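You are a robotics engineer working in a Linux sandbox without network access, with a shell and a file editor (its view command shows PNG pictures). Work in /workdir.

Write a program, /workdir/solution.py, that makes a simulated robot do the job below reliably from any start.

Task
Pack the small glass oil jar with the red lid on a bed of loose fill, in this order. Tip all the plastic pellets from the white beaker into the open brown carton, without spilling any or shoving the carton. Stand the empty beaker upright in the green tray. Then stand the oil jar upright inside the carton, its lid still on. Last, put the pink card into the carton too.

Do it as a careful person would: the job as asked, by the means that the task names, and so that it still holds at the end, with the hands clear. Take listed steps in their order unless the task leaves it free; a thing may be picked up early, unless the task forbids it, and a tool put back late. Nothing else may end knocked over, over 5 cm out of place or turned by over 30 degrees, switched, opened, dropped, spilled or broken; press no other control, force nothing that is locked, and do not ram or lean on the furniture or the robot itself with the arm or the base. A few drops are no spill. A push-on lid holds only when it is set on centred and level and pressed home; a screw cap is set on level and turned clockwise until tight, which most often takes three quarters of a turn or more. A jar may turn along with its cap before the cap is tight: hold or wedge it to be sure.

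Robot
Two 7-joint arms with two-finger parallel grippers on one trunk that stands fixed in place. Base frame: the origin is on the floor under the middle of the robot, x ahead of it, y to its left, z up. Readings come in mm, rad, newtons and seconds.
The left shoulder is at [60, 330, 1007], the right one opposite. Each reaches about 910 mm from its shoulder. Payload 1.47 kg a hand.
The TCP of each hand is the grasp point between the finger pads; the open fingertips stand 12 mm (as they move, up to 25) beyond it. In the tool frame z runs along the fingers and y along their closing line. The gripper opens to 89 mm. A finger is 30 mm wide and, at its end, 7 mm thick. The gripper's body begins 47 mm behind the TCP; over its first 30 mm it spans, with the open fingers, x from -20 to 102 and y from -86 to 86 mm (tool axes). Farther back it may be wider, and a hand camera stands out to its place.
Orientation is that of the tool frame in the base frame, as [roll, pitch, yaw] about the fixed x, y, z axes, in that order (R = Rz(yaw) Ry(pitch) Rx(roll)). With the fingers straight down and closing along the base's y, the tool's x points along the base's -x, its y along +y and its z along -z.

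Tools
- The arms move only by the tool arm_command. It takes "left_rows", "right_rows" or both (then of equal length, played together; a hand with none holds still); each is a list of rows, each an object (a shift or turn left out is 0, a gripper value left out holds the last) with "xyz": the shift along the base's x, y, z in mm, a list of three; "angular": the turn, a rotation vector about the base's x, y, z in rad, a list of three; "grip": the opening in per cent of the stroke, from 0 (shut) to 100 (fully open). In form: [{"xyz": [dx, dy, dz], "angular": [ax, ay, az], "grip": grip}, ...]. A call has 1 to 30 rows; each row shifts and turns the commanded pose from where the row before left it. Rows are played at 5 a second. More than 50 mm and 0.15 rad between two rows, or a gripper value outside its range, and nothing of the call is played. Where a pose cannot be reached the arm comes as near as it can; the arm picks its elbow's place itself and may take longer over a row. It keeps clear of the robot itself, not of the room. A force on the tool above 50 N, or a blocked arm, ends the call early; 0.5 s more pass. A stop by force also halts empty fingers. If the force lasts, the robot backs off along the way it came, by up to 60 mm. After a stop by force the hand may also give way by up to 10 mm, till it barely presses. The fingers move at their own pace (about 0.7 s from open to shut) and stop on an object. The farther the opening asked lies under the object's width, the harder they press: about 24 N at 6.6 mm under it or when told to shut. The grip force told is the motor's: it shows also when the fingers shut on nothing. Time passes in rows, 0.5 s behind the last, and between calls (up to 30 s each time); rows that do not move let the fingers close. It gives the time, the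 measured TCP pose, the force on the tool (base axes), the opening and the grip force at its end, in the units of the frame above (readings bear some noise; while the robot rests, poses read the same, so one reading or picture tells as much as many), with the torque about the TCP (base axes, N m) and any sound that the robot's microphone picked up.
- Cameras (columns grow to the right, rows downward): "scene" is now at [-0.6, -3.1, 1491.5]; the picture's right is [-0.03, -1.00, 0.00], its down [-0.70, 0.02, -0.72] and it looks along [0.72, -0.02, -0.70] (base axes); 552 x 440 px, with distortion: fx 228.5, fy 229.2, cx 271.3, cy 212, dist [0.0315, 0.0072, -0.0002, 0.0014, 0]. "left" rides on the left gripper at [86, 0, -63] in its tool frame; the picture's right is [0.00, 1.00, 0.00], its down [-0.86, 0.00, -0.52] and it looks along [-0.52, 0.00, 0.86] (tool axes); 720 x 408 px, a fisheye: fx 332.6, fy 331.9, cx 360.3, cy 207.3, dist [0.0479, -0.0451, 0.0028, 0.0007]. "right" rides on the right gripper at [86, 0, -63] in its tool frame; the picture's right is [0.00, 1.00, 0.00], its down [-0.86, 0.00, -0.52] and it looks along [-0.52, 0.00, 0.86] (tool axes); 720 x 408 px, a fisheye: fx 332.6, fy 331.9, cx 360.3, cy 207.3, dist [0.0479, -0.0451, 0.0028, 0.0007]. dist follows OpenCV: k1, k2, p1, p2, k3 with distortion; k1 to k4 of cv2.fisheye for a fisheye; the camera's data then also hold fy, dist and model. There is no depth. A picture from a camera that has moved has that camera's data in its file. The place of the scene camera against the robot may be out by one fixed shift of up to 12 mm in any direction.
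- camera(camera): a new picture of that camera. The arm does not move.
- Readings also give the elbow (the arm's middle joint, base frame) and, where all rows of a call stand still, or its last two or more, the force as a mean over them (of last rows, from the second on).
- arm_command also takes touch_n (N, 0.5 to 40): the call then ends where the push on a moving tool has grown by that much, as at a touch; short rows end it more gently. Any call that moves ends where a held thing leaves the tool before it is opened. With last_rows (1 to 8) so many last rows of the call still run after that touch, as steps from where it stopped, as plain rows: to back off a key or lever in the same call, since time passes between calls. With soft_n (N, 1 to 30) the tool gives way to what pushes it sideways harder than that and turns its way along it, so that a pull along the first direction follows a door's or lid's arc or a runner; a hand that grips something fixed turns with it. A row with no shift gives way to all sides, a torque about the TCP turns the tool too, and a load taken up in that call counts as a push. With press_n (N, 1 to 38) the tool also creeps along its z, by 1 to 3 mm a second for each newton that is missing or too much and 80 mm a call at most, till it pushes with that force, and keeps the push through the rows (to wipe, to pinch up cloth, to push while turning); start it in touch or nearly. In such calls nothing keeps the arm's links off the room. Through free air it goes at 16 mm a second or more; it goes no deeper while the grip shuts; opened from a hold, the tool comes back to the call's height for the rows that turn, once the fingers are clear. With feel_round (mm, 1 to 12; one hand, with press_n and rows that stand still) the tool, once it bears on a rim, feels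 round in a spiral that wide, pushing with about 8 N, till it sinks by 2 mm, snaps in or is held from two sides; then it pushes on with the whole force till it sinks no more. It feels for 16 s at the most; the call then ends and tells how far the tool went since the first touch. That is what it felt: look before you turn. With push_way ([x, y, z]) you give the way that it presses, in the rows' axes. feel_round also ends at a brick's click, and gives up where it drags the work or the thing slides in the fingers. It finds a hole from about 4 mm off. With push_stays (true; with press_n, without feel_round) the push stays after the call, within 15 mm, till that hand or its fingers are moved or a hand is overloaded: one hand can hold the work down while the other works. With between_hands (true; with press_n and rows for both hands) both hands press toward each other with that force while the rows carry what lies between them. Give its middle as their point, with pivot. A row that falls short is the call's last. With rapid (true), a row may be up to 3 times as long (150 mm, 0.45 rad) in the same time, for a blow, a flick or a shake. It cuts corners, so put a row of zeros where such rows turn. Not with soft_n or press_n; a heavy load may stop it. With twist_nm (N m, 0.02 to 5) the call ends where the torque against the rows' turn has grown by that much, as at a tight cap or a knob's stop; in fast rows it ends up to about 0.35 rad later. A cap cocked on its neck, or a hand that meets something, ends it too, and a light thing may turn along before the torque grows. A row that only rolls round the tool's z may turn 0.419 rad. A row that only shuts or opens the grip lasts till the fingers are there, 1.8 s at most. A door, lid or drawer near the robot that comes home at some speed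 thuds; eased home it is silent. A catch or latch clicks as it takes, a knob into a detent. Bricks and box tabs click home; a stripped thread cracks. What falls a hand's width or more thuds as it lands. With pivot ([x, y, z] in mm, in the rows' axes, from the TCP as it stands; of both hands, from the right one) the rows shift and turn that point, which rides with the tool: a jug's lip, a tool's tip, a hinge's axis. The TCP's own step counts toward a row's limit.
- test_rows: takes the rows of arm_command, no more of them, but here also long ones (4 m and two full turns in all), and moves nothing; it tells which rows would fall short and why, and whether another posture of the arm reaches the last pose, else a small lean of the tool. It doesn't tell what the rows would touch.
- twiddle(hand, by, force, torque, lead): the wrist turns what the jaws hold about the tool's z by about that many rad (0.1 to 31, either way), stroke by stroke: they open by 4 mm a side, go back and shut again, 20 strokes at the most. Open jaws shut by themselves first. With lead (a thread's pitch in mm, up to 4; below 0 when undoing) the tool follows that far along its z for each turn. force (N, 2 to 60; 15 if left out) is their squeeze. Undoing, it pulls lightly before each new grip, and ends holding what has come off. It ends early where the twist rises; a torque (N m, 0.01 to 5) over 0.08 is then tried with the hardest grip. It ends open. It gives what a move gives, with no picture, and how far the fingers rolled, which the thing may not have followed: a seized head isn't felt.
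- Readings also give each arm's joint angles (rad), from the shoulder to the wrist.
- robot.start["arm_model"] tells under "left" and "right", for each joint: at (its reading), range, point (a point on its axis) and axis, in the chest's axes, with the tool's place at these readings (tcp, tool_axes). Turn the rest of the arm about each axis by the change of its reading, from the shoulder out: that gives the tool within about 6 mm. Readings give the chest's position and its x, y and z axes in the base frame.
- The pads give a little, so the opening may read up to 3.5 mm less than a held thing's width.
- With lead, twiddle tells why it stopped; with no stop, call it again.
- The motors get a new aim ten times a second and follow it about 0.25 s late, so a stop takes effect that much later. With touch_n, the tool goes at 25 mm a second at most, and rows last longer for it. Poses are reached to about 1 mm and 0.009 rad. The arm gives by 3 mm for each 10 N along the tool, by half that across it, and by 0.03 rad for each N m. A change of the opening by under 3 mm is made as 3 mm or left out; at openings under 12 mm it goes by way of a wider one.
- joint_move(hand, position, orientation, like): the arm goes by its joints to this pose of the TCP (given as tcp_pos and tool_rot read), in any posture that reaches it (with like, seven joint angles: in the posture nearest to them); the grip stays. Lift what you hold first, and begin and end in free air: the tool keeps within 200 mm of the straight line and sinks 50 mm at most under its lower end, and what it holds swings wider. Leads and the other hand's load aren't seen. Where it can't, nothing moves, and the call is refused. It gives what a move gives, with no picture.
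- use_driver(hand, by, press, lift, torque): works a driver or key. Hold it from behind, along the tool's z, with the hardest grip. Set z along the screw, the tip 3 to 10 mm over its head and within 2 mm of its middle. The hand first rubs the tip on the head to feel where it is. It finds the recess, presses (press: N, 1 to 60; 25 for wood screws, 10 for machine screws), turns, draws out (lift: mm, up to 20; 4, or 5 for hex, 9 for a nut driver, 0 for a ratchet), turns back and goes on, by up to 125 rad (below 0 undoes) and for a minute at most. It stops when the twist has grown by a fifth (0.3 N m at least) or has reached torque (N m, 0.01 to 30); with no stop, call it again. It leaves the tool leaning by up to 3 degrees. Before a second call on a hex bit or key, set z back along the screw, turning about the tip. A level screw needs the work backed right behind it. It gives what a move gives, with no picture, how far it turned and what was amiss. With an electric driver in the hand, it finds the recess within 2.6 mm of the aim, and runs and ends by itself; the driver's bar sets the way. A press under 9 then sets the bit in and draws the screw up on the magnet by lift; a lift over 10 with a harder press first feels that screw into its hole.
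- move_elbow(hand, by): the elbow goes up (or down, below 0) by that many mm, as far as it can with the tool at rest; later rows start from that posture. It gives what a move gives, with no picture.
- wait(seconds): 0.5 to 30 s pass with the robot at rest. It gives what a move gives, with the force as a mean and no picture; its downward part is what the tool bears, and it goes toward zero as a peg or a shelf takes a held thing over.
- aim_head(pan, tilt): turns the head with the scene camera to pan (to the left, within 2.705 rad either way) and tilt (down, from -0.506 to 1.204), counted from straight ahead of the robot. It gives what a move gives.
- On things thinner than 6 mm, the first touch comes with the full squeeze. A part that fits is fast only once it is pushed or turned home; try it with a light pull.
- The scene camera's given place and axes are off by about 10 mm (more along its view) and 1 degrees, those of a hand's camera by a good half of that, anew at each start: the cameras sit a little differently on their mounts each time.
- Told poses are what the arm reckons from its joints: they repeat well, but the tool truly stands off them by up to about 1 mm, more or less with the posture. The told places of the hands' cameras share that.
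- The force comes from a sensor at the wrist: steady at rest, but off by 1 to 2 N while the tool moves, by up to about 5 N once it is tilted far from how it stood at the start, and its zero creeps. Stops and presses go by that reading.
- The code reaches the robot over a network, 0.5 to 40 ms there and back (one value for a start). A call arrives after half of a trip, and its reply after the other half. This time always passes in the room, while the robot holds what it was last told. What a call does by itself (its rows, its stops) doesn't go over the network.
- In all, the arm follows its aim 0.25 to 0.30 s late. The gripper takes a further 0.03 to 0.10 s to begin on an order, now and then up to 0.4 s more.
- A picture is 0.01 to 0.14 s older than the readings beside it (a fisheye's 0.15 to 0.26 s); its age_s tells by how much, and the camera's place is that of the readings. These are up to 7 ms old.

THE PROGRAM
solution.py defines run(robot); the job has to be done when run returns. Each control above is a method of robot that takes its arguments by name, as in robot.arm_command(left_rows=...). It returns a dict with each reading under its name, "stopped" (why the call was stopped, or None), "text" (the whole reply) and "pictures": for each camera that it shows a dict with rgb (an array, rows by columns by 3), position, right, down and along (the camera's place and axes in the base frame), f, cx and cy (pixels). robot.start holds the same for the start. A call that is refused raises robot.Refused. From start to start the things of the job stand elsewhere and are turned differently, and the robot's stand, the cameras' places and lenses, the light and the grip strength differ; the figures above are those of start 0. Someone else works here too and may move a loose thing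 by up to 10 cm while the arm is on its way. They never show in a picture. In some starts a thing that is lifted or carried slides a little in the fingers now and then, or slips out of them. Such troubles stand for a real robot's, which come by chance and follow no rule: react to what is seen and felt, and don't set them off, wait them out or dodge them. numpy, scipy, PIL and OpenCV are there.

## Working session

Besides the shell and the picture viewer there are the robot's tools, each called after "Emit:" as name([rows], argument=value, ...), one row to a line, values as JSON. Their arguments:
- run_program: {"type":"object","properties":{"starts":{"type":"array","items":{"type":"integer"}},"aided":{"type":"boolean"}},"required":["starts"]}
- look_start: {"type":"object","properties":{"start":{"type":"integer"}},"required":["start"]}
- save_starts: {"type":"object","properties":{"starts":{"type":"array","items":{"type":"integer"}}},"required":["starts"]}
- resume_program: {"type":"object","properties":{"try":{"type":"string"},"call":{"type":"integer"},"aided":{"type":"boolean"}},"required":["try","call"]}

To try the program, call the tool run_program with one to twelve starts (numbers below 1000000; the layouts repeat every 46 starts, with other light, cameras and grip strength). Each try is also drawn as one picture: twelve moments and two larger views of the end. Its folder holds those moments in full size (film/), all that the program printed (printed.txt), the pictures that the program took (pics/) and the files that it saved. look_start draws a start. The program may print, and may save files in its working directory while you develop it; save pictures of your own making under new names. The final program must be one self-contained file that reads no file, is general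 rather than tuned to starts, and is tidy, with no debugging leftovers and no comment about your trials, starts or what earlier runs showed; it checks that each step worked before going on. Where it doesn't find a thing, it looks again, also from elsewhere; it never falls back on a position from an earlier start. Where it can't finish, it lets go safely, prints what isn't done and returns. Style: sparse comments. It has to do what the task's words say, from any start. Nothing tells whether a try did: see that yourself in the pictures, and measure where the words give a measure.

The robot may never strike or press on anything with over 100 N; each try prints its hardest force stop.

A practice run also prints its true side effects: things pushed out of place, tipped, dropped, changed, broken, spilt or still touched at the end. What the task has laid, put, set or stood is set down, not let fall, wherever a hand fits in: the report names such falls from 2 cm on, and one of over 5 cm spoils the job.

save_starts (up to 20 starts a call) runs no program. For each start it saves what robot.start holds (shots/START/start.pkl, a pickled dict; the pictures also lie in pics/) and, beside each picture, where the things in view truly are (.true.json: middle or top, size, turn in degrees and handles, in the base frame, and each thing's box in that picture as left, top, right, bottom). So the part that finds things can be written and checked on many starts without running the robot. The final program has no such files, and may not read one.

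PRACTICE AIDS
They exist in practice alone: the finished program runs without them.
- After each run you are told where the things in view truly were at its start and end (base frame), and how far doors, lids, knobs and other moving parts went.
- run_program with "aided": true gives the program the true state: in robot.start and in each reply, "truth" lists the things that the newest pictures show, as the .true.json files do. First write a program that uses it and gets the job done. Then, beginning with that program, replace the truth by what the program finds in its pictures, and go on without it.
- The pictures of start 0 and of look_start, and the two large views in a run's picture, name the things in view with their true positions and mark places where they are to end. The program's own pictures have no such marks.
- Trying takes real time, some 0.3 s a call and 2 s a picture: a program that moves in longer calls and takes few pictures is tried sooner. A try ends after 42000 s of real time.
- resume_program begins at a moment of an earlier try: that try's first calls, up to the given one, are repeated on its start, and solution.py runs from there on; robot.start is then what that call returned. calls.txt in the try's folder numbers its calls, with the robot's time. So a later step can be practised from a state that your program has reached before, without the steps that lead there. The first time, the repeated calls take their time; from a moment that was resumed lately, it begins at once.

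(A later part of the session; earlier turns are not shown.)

```bash
cd /workdir/dev; cat src/c_plan.py src/d_body.py
```

```text
# ---------------------------------------------------------------- planning

@dataclass
class Key:
    """A pose of the tool on a path, and what may come close on the way to it."""
    pos: np.ndarray
    rot: np.ndarray
    width: float = 89.0
    load: np.ndarray = None
    skip: tuple = ()
    touching: bool = False
    step: float = 20.0


@dataclass
class Route:
    keys: list
    cost: float = 0.0


def tool(yaw, pitch, roll=0.0):
    """A tool heading so, pitched down so; at roll 0 the camera is on top and the jaws close level."""
    flat = np.array([[0.0, 0, 1], [0, -1, 0], [1, 0, 0]])
    return turn(UP * yaw) @ turn([0, pitch, 0]) @ flat @ turn(UP * roll)


def tip_length(width):
    """How far the fingertips stand beyond the TCP at this opening."""
    return np.sqrt(55 ** 2 - (width / 2 - 8.6) ** 2) - 30


def hand_balls(width, touching):
    """Balls (x, y, z, radius) that cover the hand, in its own axes."""
    half, tip = width / 2, tip_length(width)
    pairs = [(0, half + 12, tip - 41, 16), (0, half + 26, tip - 61, 16), (0, half / 2 + 30, -74, 19),
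             (0, 19, -73, 25), (0, 14, -102, 40)]
    if not touching:
        pairs += [(x, half + 4, tip - back, 7) for x in (-8, 8) for back in (6, 20)]
    singles = [(84, 0, -68, 23), (70, 0, -100, 14), (56, 0, -128, 14), (0, 0, -137, 45), (0, 0, -177, 44),
               (0, 0, -217, 46), (0, 0, -257, 48)]
    return np.array([(x, side * y, z, r) for x, y, z, r in pairs for side in (-1, 1)] + singles, float)


def box(place, size, hollow=False):
    """The distance from an upright box that stands at this place, or from its walls alone."""
    def distance(points):
        local = place.local(points)
        over = abs(local[..., :2]) - np.asarray(size[:2]) / 2
        flat = norm(np.maximum(over, 0)) + np.minimum(over.max(-1), 0)
        return prism(abs(flat + 3) - 3 if hollow else flat, local[..., 2] - size[2])
    return distance


def post(foot, radius, height):
    return lambda points: prism(norm(points[..., :2] - foot[:2]) - radius, points[..., 2] - foot[2] - height)


def cloud(balls):
    return lambda points: np.min([norm(points - ball[:3]) - ball[3] for ball in balls], 0)


def prism(flat, above):
    return np.hypot(np.maximum(flat, 0), np.maximum(above, 0)) + np.minimum(np.maximum(flat, above), 0)


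class Arm:
    """The kinematics of one arm, worked for many postures at once."""

    def __init__(self, start, hand):
        model = start["arm_model"][hand]
        chest, origin = np.array(start["chest axes"]).T, np.array(start["chest position"])
        self.at = np.array(model["at"])
        self.low, self.high = np.array(model["range"]).T
        self.points = np.array(model["point"]) @ chest.T + origin
        self.axes = np.array(model["axis"]) @ chest.T
        self.axes /= norm(self.axes)[:, None]
        self.cross = np.cross(np.eye(3), self.axes[:, None])
        self.tcp = chest @ model["tcp"] + origin
        self.rot = Rotation.from_matrix(chest @ np.array(model["tool_axes"]).T).as_matrix()
        self.outward = np.sign((self.points[4] - self.points[3]) @ self.axes[4])

    def links(self, q):
        rot, shift = np.tile(np.eye(3), (len(q), 1, 1)), np.zeros((len(q), 3))
        points, axes = [], []
        for point, axis, cross, angle in zip(self.points, self.axes, self.cross, (q - self.at).T[..., None, None]):
            points.append(rot @ point + shift)
            axes.append(rot @ axis)
            rot = rot @ (np.eye(3) + np.sin(angle) * cross + (1 - np.cos(angle)) * (cross @ cross))
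            shift = points[-1] - rot @ point
        return rot @ self.tcp + shift, rot @ self.rot, np.stack(points, 1), np.stack(axes, 1)

    def solve(self, q, pos, rot, rounds):
        """Go to the poses by the least joint motion, as the arm does; also tells which were reached."""
        for left in range(rounds, -1, -1):
            now_pos, now_rot, points, axes = self.links(q)
            error = np.c_[(pos - now_pos) / 300, turn_between(now_rot, rot)]
            if not left:
                return q, norm(error) < 0.004
            rates = np.concatenate([np.cross(axes, now_pos[:, None] - points) / 300, axes], 2)
            damping = (1e-4 + 0.02 * norm(error) ** 2)[:, None, None] * np.eye(6)
            step = (rates @ np.linalg.solve(rates.swapaxes(1, 2) @ rates + damping, error[..., None]))[..., 0]
            q = np.clip(q + step / np.maximum(1, norm(step) / 0.8)[:, None], self.low, self.high)

    def balls(self, q, key):
        pos, rot, points, axes = self.links(q)
        own = hand_balls(key.width, key.touching)
        own = own if key.load is None else np.vstack([own, key.load])
        wrist, back, side = points[:, 5], -self.outward * axes[:, 4], axes[:, 5]
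        arm = [(wrist - 12 * side, 52), (wrist + 55 * side, 48), (wrist + 55 * side + 70 * back, 45), (points[:, 3], 105)]
        arm += [(wrist + length * back, 55) for length in (140, 210, 280)]
        centres = np.concatenate([pos[:, None] + own[:, :3] @ rot.swapaxes(1, 2), np.stack([c for c, _ in arm], 1)], 1)
        return centres, np.r_[own[:, 3], [radius for _, radius in arm]]

    def gaps(self, q, key, room):
        """For each posture, the gap to each part of the room."""
        centres, radii = self.balls(q, key)
        return np.stack([(room[name](centres) - radii).min(1) for name in room if name not in key.skip], 1)

    def elbow_rise(self, q):
        """The cosine of the elbow's swivel from its highest place; the arm keeps it above zero."""
        points = self.links(q)[2]
        reach = points[:, 5] - points[:, 1]
        normal, flat = np.cross(reach, points[:, 3] - points[:, 1]), np.cross(reach, UP)
        return (normal * flat).sum(1) / (norm(normal) * norm(flat) + 1e-9)

    def strain(self, q, key, room):
        """How near postures come to the joints' limits, a stretched or sunken elbow and the room; 1 is too near."""
        margin = np.minimum(np.minimum(q - self.low, self.high - q).min(1), q[:, 5] + 0.05)
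        elbow = np.maximum((0.9 - q[:, 3]) / 0.38, (0.6 - self.elbow_rise(q)) / 0.45)
        return np.c_[(0.5 - margin) / 0.33, elbow, (28 - self.gaps(q, key, room)) / 26]

    def trace(self, q, routes, room, borne=-np.inf):
        """Follow each posture's route; gives the end postures and the costs, infinite where it fails.

        On the way to the first key, strains up to those already borne do not bar the route.
        """
        q, worst, alive = q.copy(), np.zeros((len(q), 4)), np.ones(len(q), bool)
        costs = np.array([route.cost for route in routes], float)
        for index, key in enumerate(routes[0].keys):
            pos, rot, _, _ = self.links(q)
            shift = np.array([route.keys[index].pos for route in routes]) - pos
            spin = turn_between(rot, np.array([route.keys[index].rot for route in routes]))
            count = np.ceil(np.maximum(norm(shift) / 30, norm(spin) / 0.15) + 1e-6)
            for step in range(1, int(count.max()) + 1):
                now = alive & (count >= step)
                if now.any():
                    part = (step / count[now])[:, None]
                    new, reached = self.solve(q[now], pos[now] + shift[now] * part, turn(spin[now] * part) @ rot[now], 2)
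                    rush = (abs(new - q[now]).max(1) - 0.2) / 0.25
                    strain = self.strain(new, key, room)
                    if not index:
                        strain = np.where(strain < borne + 0.05, np.minimum(strain, 0.9), strain)
                    worst[now] = np.maximum(worst[now], np.c_[strain[:, :2], strain[:, 2:].max(1), rush])
                    costs[now] += 0.03 * norm(new - q[now])
                    q[now] = new
                    alive[now] = reached & (worst[now].max(1) < 1)
        return q, np.where(alive, worst ** 2 @ (1, 1, 3, 1) + costs, np.inf)

    def plan(self, stages, room, now, free, rng):
        """Choose one route of each stage, and if free, maybe a new posture to begin in; None if there is no way."""
        beam = [(0.0, None, now, [route]) for route in stages[0]]
        if free and beam:
            routes = stages[0] * int(np.clip(1500 // len(beam), 8, 100))
            seeds = rng.uniform((-2.2, -1.5, -2.4, 0.8, -2.6, 0.2, -2.6), (2.6, 1.5, 2.4, 2.7, 2.6, 2.4, 2.6),
                                (len(routes), 7))
            seeds[:len(beam)] = now
            starts, reached = self.solve(seeds, np.array([route.keys[0].pos for route in routes]),
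                                         np.array([route.keys[0].rot for route in routes]), 16)
            beam += [(0.15 + 0.06 * norm(q - now), q, q, [route]) for q, route, ok in zip(starts, routes, reached) if ok]
        for index, stage in enumerate(stages):
            if index:
                beam = [(cost, start, q, done + [route]) for cost, start, q, done in beam for route in stage]
            if not beam:
                return None
            borne = -np.inf if index else self.strain(now[None], stage[0].keys[0], room)
            ends, costs = self.trace(np.array([b[2] for b in beam]), [b[3][-1] for b in beam], room, borne)
            ranked = sorted(((b[0] + cost, b[1], q, b[3]) for b, q, cost in zip(beam, ends, costs) if cost < np.inf),
                            key=lambda b: b[0])
            beam = []
            for entry in ranked:
                if len(beam) < 36 and all(norm(entry[2] - kept[2]) > 0.4 for kept in beam):
                    beam.append(entry)
        return beam[0] if beam else None

    def swing(self, start, goal, key, room, rng):
        """Postures to pass, joint by joint, from one posture to another through free air; none if there is no way.

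        A load stays over the bench if it can.
        """
        part = np.linspace(0, 1, 24)[:, None]
        least = min(25, self.gaps(np.array([start, goal]), key, room).min() - 3)
        searches = [(spread, 30) for spread in (0.0, 0.3, 0.6) if key.load is not None]
        for spread, leeway in searches + [(spread, np.inf) for spread in (0.0, 0.3, 0.6, 1.0, 1.4)]:
            count = 250 if spread else 1
            vias = start + (goal - start) * np.tile([[0.3], [0.7]], (count, 1, 1))
            if spread:
                vias += rng.normal(0, spread, (count, 1, 7)) + rng.normal(0, spread / 3, (count, 2, 7))
                vias = np.clip(vias, self.low + 0.3, self.high - 0.3)
                vias[..., 5] = np.maximum(vias[..., 5], 0.3)
            ends = np.concatenate([np.tile(start, (count, 1, 1)), vias, np.tile(goal, (count, 1, 1))], 1)
            paths = (ends[:, :-1, None] + np.diff(ends, axis=1)[:, :, None] * part).reshape(-1, 7)
            gaps = self.gaps(paths, key, room).reshape(count, -1)
            rises = self.elbow_rise(paths).reshape(count, -1)
            fit = (gaps.min(1) > least) & (rises.min(1) > min(0.25, rises[0, 0] - 0.05, rises[0, -1] - 0.05))
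            overhangs = room["bench"](level(self.links(paths)[0], 0)).reshape(count, -1)
            fit &= overhangs.max(1) < max(0, *overhangs[0, [0, -1]]) + leeway
            lengths = np.where(fit, norm(np.diff(ends, axis=1)).sum(1), np.inf)
            if fit.any():
                return list(ends[lengths.argmin(), 1:]) if spread else [goal]
        return []


# ---------------------------------------------------------------- moving and looking

THINGS = ("carton", "tray", "beaker", "jar", "card")
OTHER = {"left": "right", "right": "left"}
SIDE = {"left": 1, "right": -1}
CAMERA = np.array([86.0, 0.0, -63.0])
LOOKOUTS = [(320, 380, 1210), (430, 220, 1230), (470, 400, 1130), (300, 150, 1290)]


class Body:
    """The robot's arms and cameras, and what is known of the room."""

    def __init__(self, robot):
        self.robot = robot
        self.state = dict(robot.start)
        self.rng = np.random.default_rng(1)
        self.arms = {hand: Arm(robot.start, hand) for hand in OTHER}
        self.aims = {hand: self.pose(hand) for hand in OTHER}
        self.white = {hand: View(robot.start["pictures"][hand]).white for hand in OTHER}
        self.mounts = {hand: np.zeros(6) for hand in OTHER}
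        self.finger_shots = {hand: [] for hand in OTHER}
        self.held = dict.fromkeys(OTHER)
        self.exits = {hand: [] for hand in OTHER}
        self.bench = None
        self.things = {}

    def call(self, control, **arguments):
        try:
            reply = getattr(self.robot, control)(**arguments)
        except self.robot.Refused as refusal:
            raise Trouble(f"{control} was refused: {refusal}")
        self.state.update(reply)
        return reply

    def pose(self, hand):
        rot = Rotation.from_euler("xyz", self.state[hand + "_tool_rot"]).as_matrix()
        return np.array(self.state[hand + "_tcp_pos"]), rot

    def posture(self, hand):
        return np.array(self.state[hand + "_joint angles"])

    def width(self, hand):
        return self.state[hand + "_gripper_width"]

    def room(self, hand):
        """Everything that this arm must keep off, by name."""
        bench = self.bench
        room = {
            "bench": box(Place(level(bench.world([1500, 600, 0]), 0), bench.yaw), (3000, 1200, BENCH_Z)),
            "pillar": box(Place(level(bench.world([-320, 850, 0]), 0), bench.yaw), (600, 600, 3000)),
            "plug": box(Place(bench.world([-5, 618, 0]), bench.yaw), (44, 46, 165)),
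            "basket": box(Place(bench.world([795, 447, 0]), bench.yaw + 9 * DEG), (400, 320, 105)),
            "plate": box(Place(np.zeros(3)), (330, 960, 742)),
            "mast": post(np.array([-40.0, 0, 0]), 70, 1600),
            "shoulder": post(level(self.arms[hand].points[0], 0), 62, 1010),
        }
        other = OTHER[hand]
        arm, posture = self.arms[other], self.posture(other)[None]
        centres, radii = arm.balls(posture, Key(*self.pose(other)))
        upper = np.linspace(arm.points[0], arm.links(posture)[2][0, 3], 4)[:3]
        room["other arm"] = cloud(np.r_[np.c_[centres[0], radii + 25][radii >= 23], np.c_[upper, np.full(3, 100)]])
        room["other shoulder"] = post(level(arm.points[0], 0), 95, 1010)
        for name, place in self.things.items():
            if name == "carton" or name == "tray":
                room[name] = box(place, CARTON if name == "carton" else TRAY, hollow=True)
            elif name != "card" and name not in self.held.values():
                room[name] = post(place.pos, *((BEAKER_R, BEAKER_H) if name == "beaker" else (JAR_R, JAR_H)))
        return room

    def plan(self, hand, stages, free=True):
        return self.arms[hand].plan(stages, self.room(hand), self.posture(hand), free, self.rng)

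    def begin(self, hand, stages, free=True):
        """Plan the stages, go to where the first begins and give the keys of its route."""
        for _ in range(4):
            best = self.plan(hand, stages, free)
            if not best:
                continue
            _, posture, _, routes = best
            keys = routes[0].keys
            if posture is None:
                self.move(hand, keys[:1])
                return keys
            if self.transfer(hand, posture, keys[0]):
                return keys
        raise Trouble(f"the {hand} arm finds no clear way")

    def transfer(self, hand, goal, key):
        """Swing the arm into another posture through free air; gives whether it got there."""
        key = Key(key.pos, key.rot, max(key.width, self.width(hand)), key.load)
        stops = self.arms[hand].swing(self.posture(hand), goal, key, self.room(hand), self.rng)
        return bool(stops) and all(self.hop(hand, self.posture(hand), stop) for stop in stops)

    def hop(self, hand, start, goal):
        """Turn the joints evenly from one posture to another, in parts if the way is long, bent or refused."""
        pos, rot, _, _ = self.arms[hand].links(np.linspace(start, goal, 9))
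        bend, length = pos - np.linspace(pos[0], pos[-1], 9), norm(goal - start)
        if length < 1.25 and norm(bend).max() < 50 and bend[:, 2].min() > -20:
            try:
                reply = self.call("joint_move", hand=hand, position=pos[-1].tolist(), like=goal.tolist(),
                                  orientation=Rotation.from_matrix(rot[-1]).as_euler("xyz").tolist())
            except Trouble:
                if length < 0.3:
                    return False
            else:
                self.aims[hand] = self.pose(hand) if reply["stopped"] else (pos[-1], rot[-1])
                if reply["stopped"]:
                    raise Trouble(reply["stopped"])
                return abs(self.posture(hand) - goal).max() < 0.5
        stops = np.linspace(start, goal, max(3, 2 + int(length / 1.2)))
        return all(self.hop(hand, *pair) for pair in zip(stops, stops[1:]))

    def move(self, hand, keys, step=32.0, swivel=0.12, **options):
        """Go straight from key to key. Gives whether a touch that was asked for ended the move."""
        pos, rot = self.aims[hand]
        steps = []
        for key in keys:
            change = np.r_[key.pos - pos, turn_between(rot, key.rot)]
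            count = int(np.ceil(max(norm(change[:3]) / step, norm(change[3:]) / swivel, 1)))
            steps += [change / count] * count
            pos, rot = key.pos, key.rot
        if step > 12:
            steps = [steps[0] / 3, steps[0] * 2 / 3] + steps[1:]
            steps = steps[:-1] + [steps[-1] * 2 / 3, steps[-1] / 3]
        rows = [{"xyz": change[:3].tolist(), "angular": change[3:].tolist()} for change in steps]
        for first in range(0, len(rows), 30):
            stopped = self.call("arm_command", **{hand + "_rows": rows[first:first + 30]}, **options)["stopped"]
            if stopped:
                self.aims[hand] = self.pose(hand)
                if "touch_n" in options and "as much as was asked" in stopped:
                    return True
                raise Trouble(stopped)
        now_pos, now_rot = self.pose(hand)
        astray = norm(now_pos - pos) > 6 or norm(turn_between(now_rot, rot)) > 0.06
        self.aims[hand] = (now_pos, now_rot) if astray else (pos, rot)
        if astray:
            raise Trouble(f"the {hand} hand fell short")
        return False

    def shift(self, hand, by, **options):
        pos, rot = self.aims[hand]
        return self.move(hand, [Key(pos + by, rot)], **options)

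    def grip(self, hand, width):
        """Drive the jaws toward this opening and give the opening that results."""
        self.call("arm_command", **{hand + "_rows": [{"grip": min(100.0, width / 0.888)}, {}]})
        return self.width(hand)

    def leave(self, hand):
        """Take the way out that was noted on the way in."""
        while self.exits[hand]:
            key = self.exits[hand].pop()
            self.move(hand, [key], step=key.step, swivel=min(0.12, key.step / 100))

    def develop(self, hand, picture):
        view = View(picture, self.white[hand])
        shots = self.finger_shots[hand]
        if self.width(hand) > 88 and len(shots) < 5 and not self.exits[hand]:
            shots.append(view.light)
            error = calibrate(view, np.mean(shots, 0), *self.pose(hand), self.width(hand))
            self.mounts[hand] = self.mounts[hand] if error is None else error
        view.mount(self.mounts[hand])
        return view

    def look(self, hand):
        self.call("wait", seconds=0.5)
        return self.develop(hand, self.call("camera", camera=hand)["pictures"][hand])

    def find(self, view, name, anywhere):
        """Where the picture shows a thing on the bench, near its last place unless anywhere will do; else None."""
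        last = self.things.get(name)
        foot = last.pos[2] if last else BENCH_Z
        middle, span = (last.pos, 160) if last and not anywhere else (level(self.bench.world([450, 300, 0]), foot), 600)

        def allowed(points):
            x, y, _ = np.moveaxis(self.bench.local(points), -1, 0)
            return (x > -20) & (x < 1100) & (y > -40) & (y < 750) & (norm((points - middle)[..., :2]) < span)

        if name != "beaker":
            return find_solid(view, name, allowed, foot)
        rim, score = find_rim(view, middle + UP * BEAKER_H, min(span, 450), allowed)
        rim = fit_rim(view, rim) if score > 0.015 else None
        return None if rim is None else Place(level(rim, foot))

    def notice(self, view, names=THINGS, anywhere=False):
        """Update the places of the things that a picture shows, and give their names."""
        seen = []
        for name in names:
            place = None if name in self.held.values() else self.find(view, name, anywhere)
            if place:
                place.doubt = 1.5 + 0.012 * norm(place.pos - view.pos) ** 2 / max(view.pos[2] - place.pos[2], 50)
                last = self.things.get(name, place)
                if place.doubt < 1.3 * last.doubt or apart(place, last) > 2 * place.doubt:
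                    self.things[name] = place
                seen.append(name)
        return seen

    def see(self, name, hand):
        """A thing's place, confirmed by a new picture from this hand."""
        if name not in self.notice(self.look(hand)):
            raise Trouble(f"the {name} is not where it was")
        return self.things[name]

    def headings(self, hand, point, reach, step):
        """Headings to both sides of the one that leads from this hand's shoulder to the point."""
        way = point - self.arms[hand].points[0]
        return np.arctan2(way[1], way[0]) + np.arange(-reach, reach + 1, step) * DEG

    def look_down(self, hand, point, height):
        """Take a picture from straight above a point; gives it and the names of the things it shows."""
        routes = []
        for yaw in self.headings(hand, point, 90, 30):
            for roll, pitch in ((0, 52), (np.pi, 122)):
                rot = tool(yaw, pitch * DEG, roll)
                routes.append(Route([Key(point + UP * height - rot @ CAMERA, rot)]))
        self.begin(hand, [routes])
        view = self.look(hand)
        return view, self.notice(view)

    def stand_by(self, hand, target, lookout=0):
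        """Hold a hand high on its own side, with its camera facing the target."""
        routes = []
        for back in (0, 60, 120):
            eye = np.array(LOOKOUTS[lookout]) * (1, SIDE[hand], 1) + np.array([-0.5, 0.5 * SIDE[hand], 0.7]) * back
            sight = target - eye
            pitch = np.arctan2(-sight[2], norm(sight[:2])) + 35 * DEG
            rot = tool(np.arctan2(sight[1], sight[0]), pitch, np.pi)
            routes.append(Route([Key(eye - rot @ CAMERA, rot)], back / 200))
        self.begin(hand, [routes])

    def search(self, name, hands):
        """A thing's present place, seen by these hands from where they are or else from other lookouts."""
        if any(name in self.notice(self.look(hand)) for hand in hands):
            return self.things[name]
        last = self.things.get(name)
        for lookout in (1, 2, 3, 0):
            for hand in hands:
                target = last.pos if last else self.bench.world([400 - 200 * SIDE[hand], 250 + 150 * SIDE[hand], 0])
                try:
                    self.stand_by(hand, target, lookout)
                except Trouble:
                    continue
                found = self.notice(self.look(hand), [name], anywhere=True)
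                self.stand_by(hand, target)
                if found:
                    return self.things[name]
        raise Trouble(f"the {name} is nowhere to be seen")
```

```bash
cd /workdir/dev; sed -n 1,330p src/e_job.py
```

```text
# ---------------------------------------------------------------- the job

POURER, PACKER = "right", "left"

# The beaker is held from the side, this high above its foot and with the tool dipping so.
BEAKER_HOLD, BEAKER_DIP = 72.0, 12 * DEG
BEAKER_BALLS = np.vstack([np.c_[circle(33, 8, 119), np.full(8, 12)], np.c_[circle(28, 8, 11), np.full(8, 12)],
                          [(0, 0, 44, 41), (0, 0, 86, 43)]])
# Tilt and height of the lip while pouring, and how far ahead of the lip the pellets settle.
POUR_ARC, POUR_THROW = [(0, 1010), (35, 968), (70, 917), (90, 892), (132, 870)], 60.0
JAR_HOLD = 99.0
JAR_BALLS = np.array([(0, 0, z, 30) for z in (26, 55, 84)], float)
# The card is slid until its middle lies this far inside the bench's edge, held this deep and let go at this opening.
CARD_REST, CARD_DEPTH, LAY_WIDTH = 12.0, 31.0, 22.0
# The openings at which the jaws hold each thing.
HOLDS = {"beaker": (74.0, 88.0), "jar": (51.0, 60.0), "card": (0.7, 6.0)}


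@dataclass
class Pinch(Route):
    """A way to take the card: its reach, span, roll and skew, how far to draw it out for a deeper hold,
    and then its far edge and its bulk in the tool's axes."""
    kind: tuple = ()
    draw: float = 0.0
    far: np.ndarray = None
    load: np.ndarray = None


def carried(balls, hold, rot):
    """Balls about a thing's foot, as seen from a tool that holds it so high."""
    return np.c_[(balls[:, :3] - UP * hold) @ rot, balls[:, 3]]


BEAKER_LOAD = carried(BEAKER_BALLS + (2, 0, 0, 0), BEAKER_HOLD, tool(0, BEAKER_DIP))


class Job(Body):
    def __init__(self, robot):
        super().__init__(robot)
        self.origins = {}
        self.poured = False
        self.bed = None
        self.jar_grasp = None
        self.jar_seat = None
        self.pinch = None
        self.lay_costs = {}

    def survey(self):
        """Find the bench and all five things."""
        self.bench = self.bench or find_bench(View(self.robot.start["pictures"]["scene"]))
        for pan, tilt in product((0.0, -0.35, 0.35), (0.8, 0.6)):
            if not self.bench:
                self.call("aim_head", pan=pan, tilt=tilt)
                self.bench = find_bench(View(self.call("camera", camera="scene")["pictures"]["scene"]))
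        if not self.bench:
            raise Trouble("the bench is not to be seen")
        for hand in OTHER:
            self.notice(self.look(hand))
        self.stand_by(POURER, self.bench.world([400, 200, 0]))
        self.notice(self.look(POURER))
        view, _ = self.look_down(PACKER, self.bench.world([45, 260, 0]), 430)
        side = Place(self.bench.world([0, 260, 0]), self.bench.yaw - np.pi / 2)
        score, side = find_edge(view, side, np.arange(-280, 240, 4), np.arange(-45, 45, 1.0), [0])
        print("   side", round(score, 2), side.pos @ heading(-45 * DEG))
        if score > 0.15:
            self.bench = Place(side.world([260, 0, 0]), self.bench.yaw)
        self.trace_front(view, 200)
        self.stand_by(PACKER, self.bench.world([200, 250, 0]))
        self.notice(self.look(PACKER))
        for name in THINGS:
            if name not in self.things:
                self.search(name, list(OTHER))

    def trace_front(self, view, x):
        """Sharpen the line of the bench's front edge about this spot; gives whether it showed."""
        score, edge = find_edge(view, Place(self.bench.world([x, 0, 0]), self.bench.yaw), np.arange(-170, 171, 3),
                                np.arange(-40, 40, 0.5), np.arange(-3, 3.1, 0.25) * DEG)
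        print("   edge", round(score, 2), edge.yaw / DEG, edge.pos @ heading(45 * DEG))
        if score > 0.15:
            self.bench = Place(edge.world([-x, 0, 0]), edge.yaw)
        return score > 0.15

    # Taking and putting

    def approach(self, hand, name, stages):
        """Bring the open hand around a thing, looking on the way and following the thing if it was moved."""
        for _ in range(4):
            planned = self.things[name].pos
            keys = self.begin(hand, stages())
            drift = self.see(name, hand).pos - planned
            if norm(drift) < 10:
                break
        for last, key in zip(keys, keys[1:-1]):
            if last is not keys[0]:
                drift = self.see(name, hand).pos - planned
            if norm(drift) > 14:
                raise Trouble(f"the {name} was moved")
            self.exits[hand].append(replace(last, pos=last.pos + drift))
            self.move(hand, [self.exits[hand][-1], replace(key, pos=key.pos + drift)], step=16)
        return keys[-1]

    def holds(self, hand, name):
        return HOLDS[name][0] < self.width(hand) < HOLDS[name][1]

    def clasp(self, hand, name, squeeze):
        opening = self.width(hand)
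        self.grip(hand, squeeze)
        if not self.holds(hand, name):
            self.grip(hand, opening)
            raise Trouble(f"the jaws missed the {name}")

    def lift(self, hand, name, squeeze, top):
        """Shut the jaws on a thing, raise it to the key's height and check that it came along."""
        opening = self.width(hand)
        self.clasp(hand, name, squeeze)
        pos, rot = self.aims[hand]
        top = replace(top, pos=level(pos, top.pos[2]))
        self.origins[hand] = (opening, [top, Key(pos, rot)] + self.exits[hand][::-1])
        self.held[hand], self.exits[hand] = name, [top]
        self.move(hand, [Key(pos + UP * 12, rot)], step=4)
        self.leave(hand)
        if not self.holds(hand, name):
            raise Trouble(f"the {name} slipped out")

    def take(self, hand, name, stages, squeeze):
        self.grip(hand, 89)
        self.search(name, [hand, OTHER[hand]])
        self.lift(hand, name, squeeze, self.approach(hand, name, stages))

    def hover(self, hand, name, stages, free):
        """Go over the carton or the tray, and follow it if it was moved meanwhile."""
        for _ in range(4):
            planned = self.things[name]
            keys = self.begin(hand, stages(), free)
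            now = self.search(name, [OTHER[hand]])
            if apart(now, planned) < max(8, 1.5 * now.doubt):
                return keys
        raise Trouble(f"the {name} does not keep its place")

    def lower(self, hand, z, force):
        """Go down until the held thing touches, which is to come with the TCP near this height."""
        name = self.held[hand]
        if not self.holds(hand, name):
            raise Trouble(f"the {name} slipped out")
        pos, rot = self.aims[hand]
        self.exits[hand] = [Key(pos, rot)]
        self.move(hand, [Key(level(pos, z + 42), rot)], step=16)
        for _ in range(3):
            height = self.aims[hand][0][2]
            if not self.move(hand, [Key(level(pos, z - 30), rot)], step=1.8, touch_n=force):
                raise Trouble(f"nothing was felt under the {name}")
            if self.aims[hand][0][2] < z + 12 or height - self.aims[hand][0][2] < 2.5:
                break
        print("   rise", name, round(self.aims[hand][0][2] - z, 1))
        if self.aims[hand][0][2] > z + 26:
            raise Trouble(f"the {name} meets something too high up")

    def release(self, hand, opening, keys):
        """Open the jaws and withdraw along the keys, of which the first is where the hand was to be."""
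        offset = self.aims[hand][0] - keys[0].pos
        self.grip(hand, opening)
        self.held[hand] = None
        self.exits[hand] = [replace(key, pos=key.pos + offset) for key in keys[:0:-1]]
        self.leave(hand)

    # The beaker

    def beaker_grasps(self):
        foot, routes = self.things["beaker"].pos, []
        for yaw in self.headings(POURER, foot, 90, 10):
            rot, way = tool(yaw, BEAKER_DIP), heading(yaw)
            pos = foot + UP * BEAKER_HOLD - 2 * way
            near = pos - 75 * rot[:, 2]
            routes.append(Route([Key(near - 20 * way + UP * 130, rot), Key(near, rot),
                                 Key(pos - 34 * rot[:, 2], rot, skip=("beaker",)), Key(pos, rot, skip=("beaker",)),
                                 Key(pos + UP * 160, rot, load=BEAKER_LOAD, skip=("beaker", "bench"))]))
        return routes

    def pours(self):
        """Ways to tip the beaker about its lip and back, for a bed in the carton's farther half if may be."""
        carton, routes = self.things["carton"], []
        shoulder = self.arms[POURER].points[0]
        for end in (-1, 1):
            bed = carton.world([66 * end, 0, 0])
            cost = 0.3 + (norm(shoulder - carton.pos) - norm(shoulder - bed)) / 200
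            for yaw in self.headings(POURER, bed, 75, 15):
                for side in (-1, 1):
                    ahead = heading(yaw)
                    way = side * np.cross(ahead, UP)
                    lip = bed - POUR_THROW * way
                    if np.any(abs(carton.local(lip)[:2]) > CARTON[:2] / 2 - 44):
                        continue
                    keys = []
                    for tilt, z in POUR_ARC + POUR_ARC[-2::-1]:
                        spin = turn(ahead * side * tilt * DEG)
                        pos = level(lip, z) - spin @ (UP * (BEAKER_H - BEAKER_HOLD) + BEAKER_R * way + 2 * ahead)
                        keys.append(Key(pos, spin @ tool(yaw, BEAKER_DIP), load=BEAKER_LOAD, skip=("beaker",)))
                    routes.append(Route(keys, cost))
        return routes

    def beaker_stands(self):
        tray, routes = self.things["tray"], []
        for spot in ((0, 0), (-50, 0), (50, 0), (-50, -20), (-50, 20), (50, -20), (50, 20)):
            foot = tray.world([*spot, FLOOR])
            for yaw in self.headings(POURER, foot, 45, 15):
                rot = tool(yaw, BEAKER_DIP)
                pos = foot + UP * BEAKER_HOLD - 2 * heading(yaw)
                near = pos - 75 * rot[:, 2]
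                routes.append(Route([Key(pos + UP * 160, rot, load=BEAKER_LOAD, skip=("beaker",)),
                                     Key(pos, rot, skip=("beaker",)), Key(near, rot, skip=("beaker",)),
                                     Key(near + UP * 140, rot, skip=("beaker",))], norm(np.array(spot) / (130, 40))))
        return routes

    def take_beaker(self):
        def stages():
            return [self.beaker_grasps()] + ([] if self.poured else [self.pours()]) + [self.beaker_stands()]

        if not self.held[POURER]:
            self.take(POURER, "beaker", stages, 77)

    def pour(self):
        self.take_beaker()
        keys = self.hover(POURER, "carton", lambda: [self.pours(), self.beaker_stands()], False)
        if not self.holds(POURER, "beaker"):
            raise Trouble("the beaker slipped out")
        self.exits[POURER] = keys[:1]
        self.move(POURER, keys[1:3], step=8, swivel=0.07)
        self.exits[POURER] = keys[:3]
        self.move(POURER, keys[3:len(POUR_ARC)], step=4, swivel=0.035)
        self.call("wait", seconds=1.0)
        self.leave(POURER)
        pos, rot = self.pose(POURER)
        yaw = np.arctan2(rot[1, 2], rot[0, 2])
        if pellets_show(self.look(POURER), pos + 2 * heading(yaw) - UP * BEAKER_HOLD, yaw):
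            raise Trouble("pellets are left in the beaker")
        self.poured = True

    def beaker_in_tray(self):
        beaker = self.things.get("beaker")
        return (beaker and not self.held[POURER]
                and np.all(abs(self.things["tray"].local(beaker.pos)[:2]) < TRAY[:2] / 2 - 30))

    def stand_beaker(self):
        if not self.beaker_in_tray():
            self.take_beaker()
            self.stand_by(PACKER, self.things["tray"].pos)
            keys = self.hover(POURER, "tray", lambda: [self.beaker_stands()], True)
            self.lower(POURER, keys[1].pos[2], 3)
            self.things["beaker"] = Place(level(keys[1].pos, BENCH_Z + FLOOR), doubt=np.inf)
            self.release(POURER, 89, keys[1:])
        self.search("beaker", [POURER, PACKER])
        if not self.beaker_in_tray():
            raise Trouble("the beaker is not in the tray")

    # The jar

    def jar_grasps(self, dip, roll):
        foot, routes = self.things["jar"].pos, []
        load = carried(JAR_BALLS, JAR_HOLD, tool(0, dip, roll))
        for yaw in self.headings(PACKER, foot, 90, 15):
            rot = tool(yaw, dip, roll)
            pos = foot + UP * JAR_HOLD
            routes.append(Route([Key(pos - 130 * rot[:, 2] + UP * 30, rot), Key(pos - 64 * rot[:, 2], rot),
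                                 Key(pos, rot, skip=("jar",)), Key(pos + UP * 150, rot, 56, load, ("jar", "bench"))]))
        return routes

    def jar_stands(self, dip, roll):
        foot, routes = self.things["carton"].world(self.bed), []
        load = carried(JAR_BALLS, JAR_HOLD, tool(0, dip, roll))
        for yaw in self.headings(PACKER, foot, 90, 15):
            rot = tool(yaw, dip, roll)
            pos = foot + UP * JAR_HOLD
            routes.append(Route([Key(pos + UP * 140, rot, 56, load, ("jar",)), Key(pos, rot, 76, load, ("jar", "bench")),
                                 Key(pos - 70 * rot[:, 2], rot, 76, skip=("jar",)),
                                 Key(pos - 110 * rot[:, 2] + UP * 30, rot, 76, skip=("jar",))]))
        return routes

    def jar_stages(self):
        """The grasp and the setting down, with the tool as upright as reach and room allow."""
        options = []
        for dip in np.array([90, 70, 50, 30]) * DEG:
            for roll in (0, np.pi):
                best = self.plan(PACKER, [self.jar_grasps(dip, roll), self.jar_stands(dip, roll)])
                if best:
                    options.append((best[0] + 0.6 * np.cos(dip), dip, roll))
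            if options and min(options)[0] < 0.8:
                break
        if not options:
            raise Trouble("the jar is out of reach")
        self.jar_grasp = min(options)[1:]
        return [self.jar_grasps(*self.jar_grasp), self.jar_stands(*self.jar_grasp)]

    def carton_floor(self, hand, colours):
        """Look into the carton from above: the points of its floor and what the picture shows there."""
        for _ in range(3):
            aimed = self.things["carton"]
            view, seen = self.look_down(hand, aimed.pos, 390)
            if "carton" in seen and apart(self.things["carton"], aimed) < 25:
                points = grid(Place(np.zeros(3)), np.arange(-134, 135, 2.0), np.arange(-94, 95, 2.0)) + UP * (FLOOR + 5)
                return points, np.nan_to_num(view.sample(colours(view), self.things["carton"].world(points)))
        raise Trouble("the carton does not show from above")

    def find_bed(self):
        """The spot of the carton's floor that the pellets cover best."""
        points, grey = self.carton_floor(PACKER, lambda view: view.blue > -0.17)
        cover = cv2.GaussianBlur(grey, (0, 0), 11, borderType=cv2.BORDER_CONSTANT)
        cover[np.any(abs(points[..., :2]) > CARTON[:2] / 2 - 48, -1)] = 0
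        print("   bed", cover.max(), points.reshape(-1, 3)[cover.argmax()], grey.sum() * 4)
        if cover.max() < 0.15:
            raise Trouble("no bed of pellets shows in the carton")
        self.bed = level(points.reshape(-1, 3)[cover.argmax()], FLOOR + 9)

    def jar_upright(self):
        """Whether the lid was last seen straight above the spot where the jar was set down."""
        jar = self.things.get("jar")
        return jar and self.jar_seat and not self.held[PACKER] and apart(jar, self.jar_seat) < JAR_H * 6 * DEG

    def pack_jar(self):
        if not self.jar_upright():
            if not self.held[PACKER]:
                self.stand_by(POURER, self.things["carton"].pos)
                if self.bed is None:
                    self.find_bed()
                self.take(PACKER, "jar", self.jar_stages, 0)
            keys = self.hover(PACKER, "carton", lambda: [self.jar_stands(*self.jar_grasp)], False)
            self.lower(PACKER, keys[1].pos[2], 5)
            self.things["jar"] = self.jar_seat = Place(level(keys[1].pos, BENCH_Z + self.bed[2]), doubt=np.inf)
            self.release(PACKER, 76, keys[1:])
        self.search("jar", [PACKER, POURER])
        print("   lean", apart(self.things["jar"], self.jar_seat) / JAR_H / DEG)
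```

```bash
cd /workdir/dev; sed -n 331,600p src/e_job.py; cat dbg.py; cat sum.sh
```

```text
        if not self.jar_upright():
            raise Trouble("the jar leans")

    # The card

    def card_pinches(self, card):
        """Ways to take the card by its faces where it hangs over, near the end away from the hand's camera."""
        inward, pinches = heading(self.bench.yaw + np.pi / 2), []
        for side, roll, skew in product(range(4), (-90, 90), (0, 15, 30)):
            reach, span = CARD[side % 2], CARD[1 - side % 2]
            square = tool(card.yaw + side * np.pi / 2, 0, roll * DEG)
            rot = square @ turn([0, skew * DEG, 0])
            way = rot[:, 2]
            if min(square[:, 2] @ inward, way @ inward) < 0.4:
                continue
            middle = card.pos + UP * (CARD[2] + 0.3)
            edge = middle - square @ (span / 2 - 24, 0, reach / 2)
            free = -6 - self.bench.local(edge + np.outer((-15, 15), rot[:, 0]))[:, 1].max()
            depth = min(CARD_DEPTH, free / (way @ inward))
            if depth < 10:
                continue
            draw = np.clip((self.bench.local(middle)[1] - 2) / (way @ inward), 0, CARD_DEPTH - depth)
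            pos = edge + (depth - tip_length(0)) * way
            middle = middle - draw * way
            face = list(product(np.linspace(-1, 1, 5) * (span / 2 - 4), [0], np.linspace(-1, 1, 4) * (reach / 2 - 4)))
            load = np.c_[(middle + face @ square.T - pos) @ rot, np.full(len(face), 4)]
            near = pos - (depth + 25) * way
            keys = [Key(near + 15 * way + UP * 130, rot, 30), Key(near + UP * 70, rot, 30), Key(near, rot, 30),
                    Key(pos, rot, 30, touching=True), Key(pos + UP * 190, rot, 0, touching=True, skip=("bench",))]
            far = (middle + square[:, 2] * reach / 2 - pos) @ rot
            cost = (CARD_DEPTH - depth - draw) / 12 + draw / 100
            pinches.append(Pinch(keys, cost, (reach, span, roll, skew), draw, far, load))
        return pinches

    def card_lays(self, pinch):
        """Ways to set the card on its far edge, leaning so that it lies down on the carton's free floor."""
        carton, jar, routes = self.things["carton"], self.things["jar"], []
        reach, span, roll, skew = pinch.kind
        for x, y, yaw in product(np.arange(-110, 111, 22), np.arange(-72, 73, 24), carton.yaw + np.arange(12) * np.pi / 6):
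            foot = carton.world([x, y, FLOOR])
            flat = Place(foot - reach / 2 * heading(yaw), yaw)
            if (np.any(abs(carton.local(flat.world(slab(reach, span, 0)))[:, :2]) > CARTON[:2] / 2 - 14)
                    or box(flat, (reach, span, 1))(level(jar.pos, foot[2])) < JAR_R + 16):
                continue
            for first, last in ((58, 26), (70, 26), (70, 42)) if reach < span else ((95, 40), (112, 40), (112, 58), (112, 76)):
                rot = tool(yaw, np.arcsin(first / reach), roll * DEG) @ turn([0, skew * DEG, 0])
                pos = foot - rot @ pinch.far
                # The lower finger lets the card's near edge down and passes beyond it before the hand rises.
                steep = tool(yaw, 85 * DEG, roll * DEG) @ turn([0, 15 * DEG, 0])
                aside = np.cross(UP, heading(yaw))
                tips = (foot + aside * ((pos + tip_length(0) * rot[:, 2] - foot) @ aside) + UP * (last + 4)
                        - heading(yaw) * (np.sqrt((reach + 9) ** 2 - last ** 2) - LAY_WIDTH / 2))
                clear = tips - tip_length(LAY_WIDTH) * steep[:, 2]
                routes.append(Route([Key(pos + UP * 170, rot, 0, pinch.load), Key(pos, rot, LAY_WIDTH, pinch.load, ("bench",)),
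                                     Key(clear, steep, LAY_WIDTH, skip=("bench",), step=4),
                                     Key(clear + UP * 200, steep, LAY_WIDTH, skip=("bench",))], (last - 26) / 40))
        return routes

    def choose_pinch(self, card):
        """The best pinch of a card that lies so, its cost including the laying down; None if there is none."""
        pinches = []
        for pinch in self.card_pinches(card):
            if pinch.kind not in self.lay_costs:
                self.lay_costs[pinch.kind] = (self.plan(POURER, [self.card_lays(pinch)]) or [np.inf])[0]
            pinches.append(replace(pinch, cost=pinch.cost + self.lay_costs[pinch.kind]))
        best = self.plan(POURER, [[pinch for pinch in pinches if pinch.cost < np.inf]])
        return best and replace(best[3][0], cost=best[0])

    def card_paths(self):
        """Paths of the card's middle to the bench's edge with their costs, best first."""
        card, bench = self.things["card"], self.bench
        walls = [box(self.things["carton"], CARTON), box(self.things["tray"], TRAY)]
        corners = card.world(slab(*(CARD - 4)[:2], 1)) - card.pos
        rim = np.linspace(corners[[0, 1, 3, 2]], corners[[1, 3, 2, 0]], 8).reshape(-1, 3)
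        start_x, start_y, _ = bench.local(card.pos)
        paths = []
        for x in np.r_[start_x, np.arange(150, 700, 25)]:
            vias = [(start_x, start_y), (x, start_y)] + list(product(start_x + np.arange(-80, 81, 40), (25, 60, 110, 160)))
            for via in vias:
                path = np.array([card.pos, bench.world([*via, 0]), bench.world([x, CARD_REST, 0])])
                swept = np.linspace(path[:-1], path[1:], 14, axis=1).reshape(-1, 1, 3) + rim
                gaps = np.min([wall(swept).min(1) for wall in walls], 0)
                if gaps.min() > min(gaps[0] - 1, 5):
                    paths.append((norm(np.diff(path, axis=0)).sum() / 300 + np.maximum(0, 1 - gaps / 25).mean(), path))
        return sorted(paths, key=lambda entry: entry[0])

    def card_slides(self, path):
        """Ways for the shut fingertips to take the card along that path, pressing on its inner half."""
        routes = []
        for along, twist, lean in product((0, -18, 18), np.arange(8) * np.pi / 4, (0, -22, 22)):
            offset = turn(UP * self.bench.yaw) @ (along, 15, 0)
            rot = tool(self.bench.yaw + twist, (90 + lean) * DEG)
            tips = self.things["card"].local(path[0] + offset + slab(30, 14, 0) @ tool(self.bench.yaw + twist, np.pi / 2).T)
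            if np.all(abs(tips[:, :2]) < CARD[:2] / 2 - 3):
                reach = offset + UP * CARD[2] - rot @ (-15 * np.sign(lean), 0, tip_length(0))
                keys = [Key(spot + reach, rot, 0, skip=("bench",)) for spot in path]
                high, low, end = (replace(keys[i], pos=keys[i].pos + UP * z) for i, z in ((0, 150), (0, 35), (-1, 150)))
                routes.append(Route([high, low, *keys, end], abs(along) / 150 + abs(lean) / 80))
        return routes

    def choose_slide(self):
        """The slides along the best path that ends where the card can be pinched."""
        pinches, best, least, tries = {}, None, np.inf, 0
        for cost, path in self.card_paths():
            if cost + 1.0 > least or tries > 25:
                break
            goal = tuple(path[-1])
            if goal not in pinches:
                short = path[-1] + 4 * heading(self.bench.yaw + np.pi / 2)
                pinches[goal] = self.choose_pinch(Place(short, self.things["card"].yaw))
            if pinches[goal] and cost + pinches[goal].cost + 0.25 < least:
                routes = self.card_slides(path)
                slide, tries = self.plan(POURER, [routes]), tries + 1
                if slide and cost + pinches[goal].cost + slide[0] < least:
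                    best, least = routes, cost + pinches[goal].cost + slide[0]
        if not best:
            raise Trouble("there is no way to slide the card to the edge")
        return best

    def slide_card(self):
        self.grip(POURER, 0)
        planned = self.things["card"]
        keys = self.begin(POURER, [self.choose_slide()])
        self.exits[POURER] = keys[:1]
        self.move(POURER, keys[1:2], step=20)
        self.move(POURER, [replace(keys[2], pos=keys[2].pos + UP * 8)], step=8)
        if apart(self.see("card", POURER), planned) > 10:
            raise Trouble("the card was moved")
        if not self.shift(POURER, -UP * 16, step=1.2, touch_n=3):
            raise Trouble("the fingers did not feel the card")
        self.shift(POURER, -UP * 2.5, step=1)
        z = self.aims[POURER][0][2]
        self.exits[POURER] = []
        try:
            self.move(POURER, [replace(key, pos=level(key.pos, z)) for key in keys[3:-1]], step=5)
        finally:
            pos, rot = self.aims[POURER]
            self.exits[POURER] = [Key(pos + UP * 150, rot), Key(pos + UP * 15, rot)]
            self.things["card"] = Place(planned.pos + level(pos - keys[2].pos, 0), planned.yaw, np.inf)
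        self.leave(POURER)

    def card_at_edge(self):
        """Look at the card and the edge; gives the pinch for it if it can be pinched there."""
        x = self.bench.local(self.things["card"].pos)[0]
        view, seen = self.look_down(POURER, self.bench.world([x, 45, 0]), 320)
        if "card" not in seen or not self.trace_front(view, x):
            raise Trouble("the card or the bench's edge does not show")
        card = self.things["card"]
        print("   card", self.bench.local(card.pos), wrap(card.yaw - self.bench.yaw, np.pi) / DEG)
        return self.choose_pinch(card)

    def pinch_card(self, pinch):
        """Take the card by its overhang; where that is short, draw the card out and take it again deeper."""
        self.grip(POURER, 30)
        planned = self.things["card"]
        keys = self.begin(POURER, [[pinch]])
        if apart(self.see("card", POURER), planned) > 12:
            raise Trouble("the card was moved")
        self.exits[POURER] = keys[:3]
        self.move(POURER, keys[1:3], step=20)
        way, draw = keys[3].rot[:, 2], pinch.draw
        if self.move(POURER, keys[3:4], step=4, touch_n=5):
            self.shift(POURER, -1.5 * way, step=2)
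            short = (keys[3].pos - self.aims[POURER][0]) @ way
            if short > 7:
                raise Trouble("the fingers met something before the card")
            draw += short
        if draw > 3:
            self.clasp(POURER, "card", 0)
            self.shift(POURER, -draw * way, step=3)
            self.grip(POURER, 14)
            self.shift(POURER, draw * way, step=3)
        self.pinch = pinch
        self.lift(POURER, "card", 0, keys[-1])

    def take_card(self):
        self.stand_by(PACKER, self.things["carton"].pos)
        self.search("card", [POURER, PACKER])
        self.lay_costs = {}
        for _ in range(5):
            pinch = self.card_at_edge()
            if pinch:
                print("   pinch", pinch.kind, round(pinch.draw), pinch.far, pinch.cost)
                return self.pinch_card(pinch)
            self.slide_card()
        raise Trouble("the card does not follow the fingers")

    def card_in_carton(self):
        self.grip(POURER, 89)
        for hand in (POURER, PACKER):
            _, pink = self.carton_floor(hand, lambda view: view.mask("pink"))
            self.stand_by(hand, self.things["carton"].pos)
            print("   pink", pink.mean() * CARTON[0] * CARTON[1] / (CARD[0] * CARD[1]))
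            if pink.mean() * CARTON[0] * CARTON[1] > 0.25 * CARD[0] * CARD[1]:
                return True
        return False

    def pack_card(self):
        if not self.held[POURER]:
            if self.pinch and self.card_in_carton():
                return
            self.take_card()
        keys = self.hover(POURER, "carton", lambda: [self.card_lays(self.pinch)], True)
        self.lower(POURER, keys[1].pos[2], 2)
        self.things.pop("card", None)
        self.release(POURER, LAY_WIDTH, keys[1:])
        if not self.card_in_carton():
            raise Trouble("the card does not show in the carton")

    # Seeing it through

    def inspect(self):
        self.search("beaker", [POURER, PACKER])
        self.search("jar", [PACKER, POURER])
        if not self.beaker_in_tray() or not self.jar_upright():
            raise Trouble("the beaker or the jar has left its place")

    def recover(self):
        """Note what was lost from the hands, and bring both into free air."""
        self.call("wait", seconds=0.5)
        for hand, name in self.held.items():
            if name and not self.holds(hand, name):
                self.held[hand] = None
                self.things.pop(name, None)
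            for _ in range(4):
                with suppress(Trouble):
                    self.leave(hand)

    def persist(self, step):
        for left in range(5, -1, -1):
            try:
                return step()
            except (Trouble, ValueError) as trouble:
                print(f"{step.__name__}: {trouble}")
                self.recover()
                if not left:
                    raise

    def let_go(self, hand):
        """Put what the hand holds back where it came from, and withdraw."""
        if self.held[hand]:
            opening, keys = self.origins[hand]
            self.begin(hand, [[Route(keys[:1])]], self.held[hand] == "card")
            self.move(hand, [replace(keys[1], pos=keys[1].pos + UP * 30)], step=16)
            self.move(hand, keys[1:2], step=2, touch_n=3)
            self.release(hand, opening, keys[1:])
        if self.bench:
            self.stand_by(hand, self.bench.world([300, 250, 0]))


def run(robot):
    job = Job(robot)
    steps = [(job.survey, "finding the things"), (job.pour, "tipping the pellets into the carton"),
             (job.stand_beaker, "standing the beaker in the tray"), (job.pack_jar, "standing the jar in the carton"),
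             (job.pack_card, "putting the card into the carton"), (job.inspect, "the last check")]
    try:
        while steps:
            job.persist(steps[0][0])
            steps.pop(0)
        print("Done.")
    except (Trouble, ValueError):
        for hand in OTHER:
            try:
                job.let_go(hand)
            except Trouble as trouble:
                print(f"The {hand} hand stays where it is: {trouble}.")
        print(f"Not done: {'; '.join(what for _, what in steps)}.")

# ---- debugging hooks (practice only)
import time as _t, builtins as _b
np.set_printoptions(precision=1, suppress=True, linewidth=200)
_N = {'carton': 'packing carton', 'tray': 'tray', 'card': 'lot card', 'jar': 'oil jar', 'beaker': 'pellet beaker'}
_R = {v: k for k, v in _N.items()}
_notice, _begin, _call, _plan = Body.notice, Body.begin, Body.call, Arm.plan
_count = [0]; _last = {}
_f = open("dbg.txt", "w")
def print(*a):
    _b.print(*a, file=_f, flush=True)
    if not str(a[0]).startswith(("   ", "==")): _b.print(*a)
def _c(self, control, **a):
    try: r = _call(self, control, **a)
    finally: _count[0] += 1
    for x in r.get("truth") or []:
        n = _R.get(x["name"])
        if not n: continue
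        c = np.array(x["centre"], float); tilt = x.get("tilt", 0)
        h = [k for k in OTHER if self.held[k] == n]
        if h:
            p, R = self.pose(h[0]); rel = (c - p) @ R; last = _last.get("in" + n)
            if last is None or norm(rel - last) > 2.5: print("   INHAND", _count[0], n, rel, "tilt", tilt, "tooltilt", round(float(np.arcsin(R[2, 2]) / DEG)), round(float(np.arcsin(R[2, 1]) / DEG)), "w", self.width(h[0])); _last["in" + n] = rel
        elif n in _last and (norm(c - _last[n][0]) > 2.5 or abs(tilt - _last[n][1]) > 2):
            print("   MOVED", _count[0], control, n, c - _last[n][0], "to", c, "tilt", tilt, "yaw", x.get("yaw"))
        _last[n] = c, tilt
    if r.get("stopped"): print("   stop", _count[0], control, r["stopped"][:150].replace("the force on the tool changed by as much as was asked", "TOUCH").split("; the commanded")[0], [(r[h + "_force"], r[h + "_ft_torque"], r[h + "_tcp_pos"]) for h in OTHER if h + "_rows" in a])
    extra = [l for l in r["text"].split("\n") if any(w in l.lower() for w in ("sound", "heard", "thud", "microph"))]
    if extra: print("   text", _count[0], extra)
    if control == "arm_command" and any("grip" in row for k in a if k.endswith("_rows") for row in a[k]):
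        h = "left" if "left_rows" in a else "right"
        print("   grip", _count[0], h, r[h + "_gripper_width"], r[h + "_grasp_force"], r[h + "_force"], r[h + "_tcp_pos"])
    return r
def _n(self, view, *a, **k):
    t = _t.process_time(); seen = _notice(self, view, *a, **k)
    T = {x['name']: x for x in self.state.get("truth", []) or []}
    out = []
    for n in seen:
        p = self.things[n]; tr = T.get(_N[n])
        out.append(f"{n} {(p.pos - tr['centre'])[:2]}" + (f" tilt{tr['tilt']}" if tr.get('tilt') else "") if tr else f"{n} {p.pos[:2]}")
    print(f"   look {_count[0]} t={self.state['t']:.0f} from {view.pos.round()}", *out)
    return seen
def _p(self, stages, room, now, free, rng):
    t = _t.process_time(); b = _plan(self, stages, room, now, free, rng)
    print("   plan", [len(s) for s in stages], None if not b else (round(float(b[0]), 2), "direct" if b[1] is None else b[1].round(1).tolist()), f"({_t.process_time() - t:.1f}s)")
    return b
Body.notice, Body.call, Arm.plan = _n, _c, _p
import pickle as _pk
_persist = Job.persist
def _ps(self, step):
    _pk.dump((_count[0], {k: ({n: (p.pos, p.yaw, p.doubt) for n, p in v.items()} if k == "things" else (v.pos, v.yaw) if k in ("bench", "jar_seat") and v else v) for k, v in self.__dict__.items() if k in ("things", "bench", "mounts", "finger_shots", "white", "poured", "bed", "jar_grasp", "held", "jar_seat")}), open(f"state_{step.__name__}.pkl", "wb"))
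    print("   step", step.__name__, "at call", _count[0])
    return _persist(self, step)
Job.persist = _ps
_call2 = Body.call
def _j(self, control, **a):
    q0 = self.posture(a["hand"]) if control == "joint_move" else None
    r = _call2(self, control, **a)
    if control == "joint_move":
        d = self.posture(a["hand"]) - a["like"]
        if abs(d).max() > 0.15: print("   JM", _count[0], a["hand"], "from", q0.round(2).tolist(), "like", np.round(a["like"], 2).tolist(), "got", self.posture(a["hand"]).round(2).tolist())
    return r
Body.call = _j
def resumed(robot, folder, step):
    n, d = _pk.load(open(f"/workdir/runs/{folder}/state_{step}.pkl", "rb"))
    class R:
        start = dict(robot.start, pictures=_pk.load(open("/workdir/shots/0/start.pkl", "rb"))["pictures"])
    job = Job(R); job.robot = robot; _count[0] = n
    for k, v in d.items():
        setattr(job, k, {n: Place(*p) for n, p in v.items()} if k == "things" else Place(*v) if k in ("bench", "jar_seat") and v else v)
    return job
#!/bin/bash
# summary of a try
for d in /workdir/runs/$1_start*; do echo "--- $(basename $d)"; grep -E "${2:-MOVED|INHAND|rise|bed|pink|^[a-z]|   card|text|JM|pinch|side|stop}" $d/dbg.txt | grep -v "TOUCH" | cut -c1-${3:-150}; done
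```

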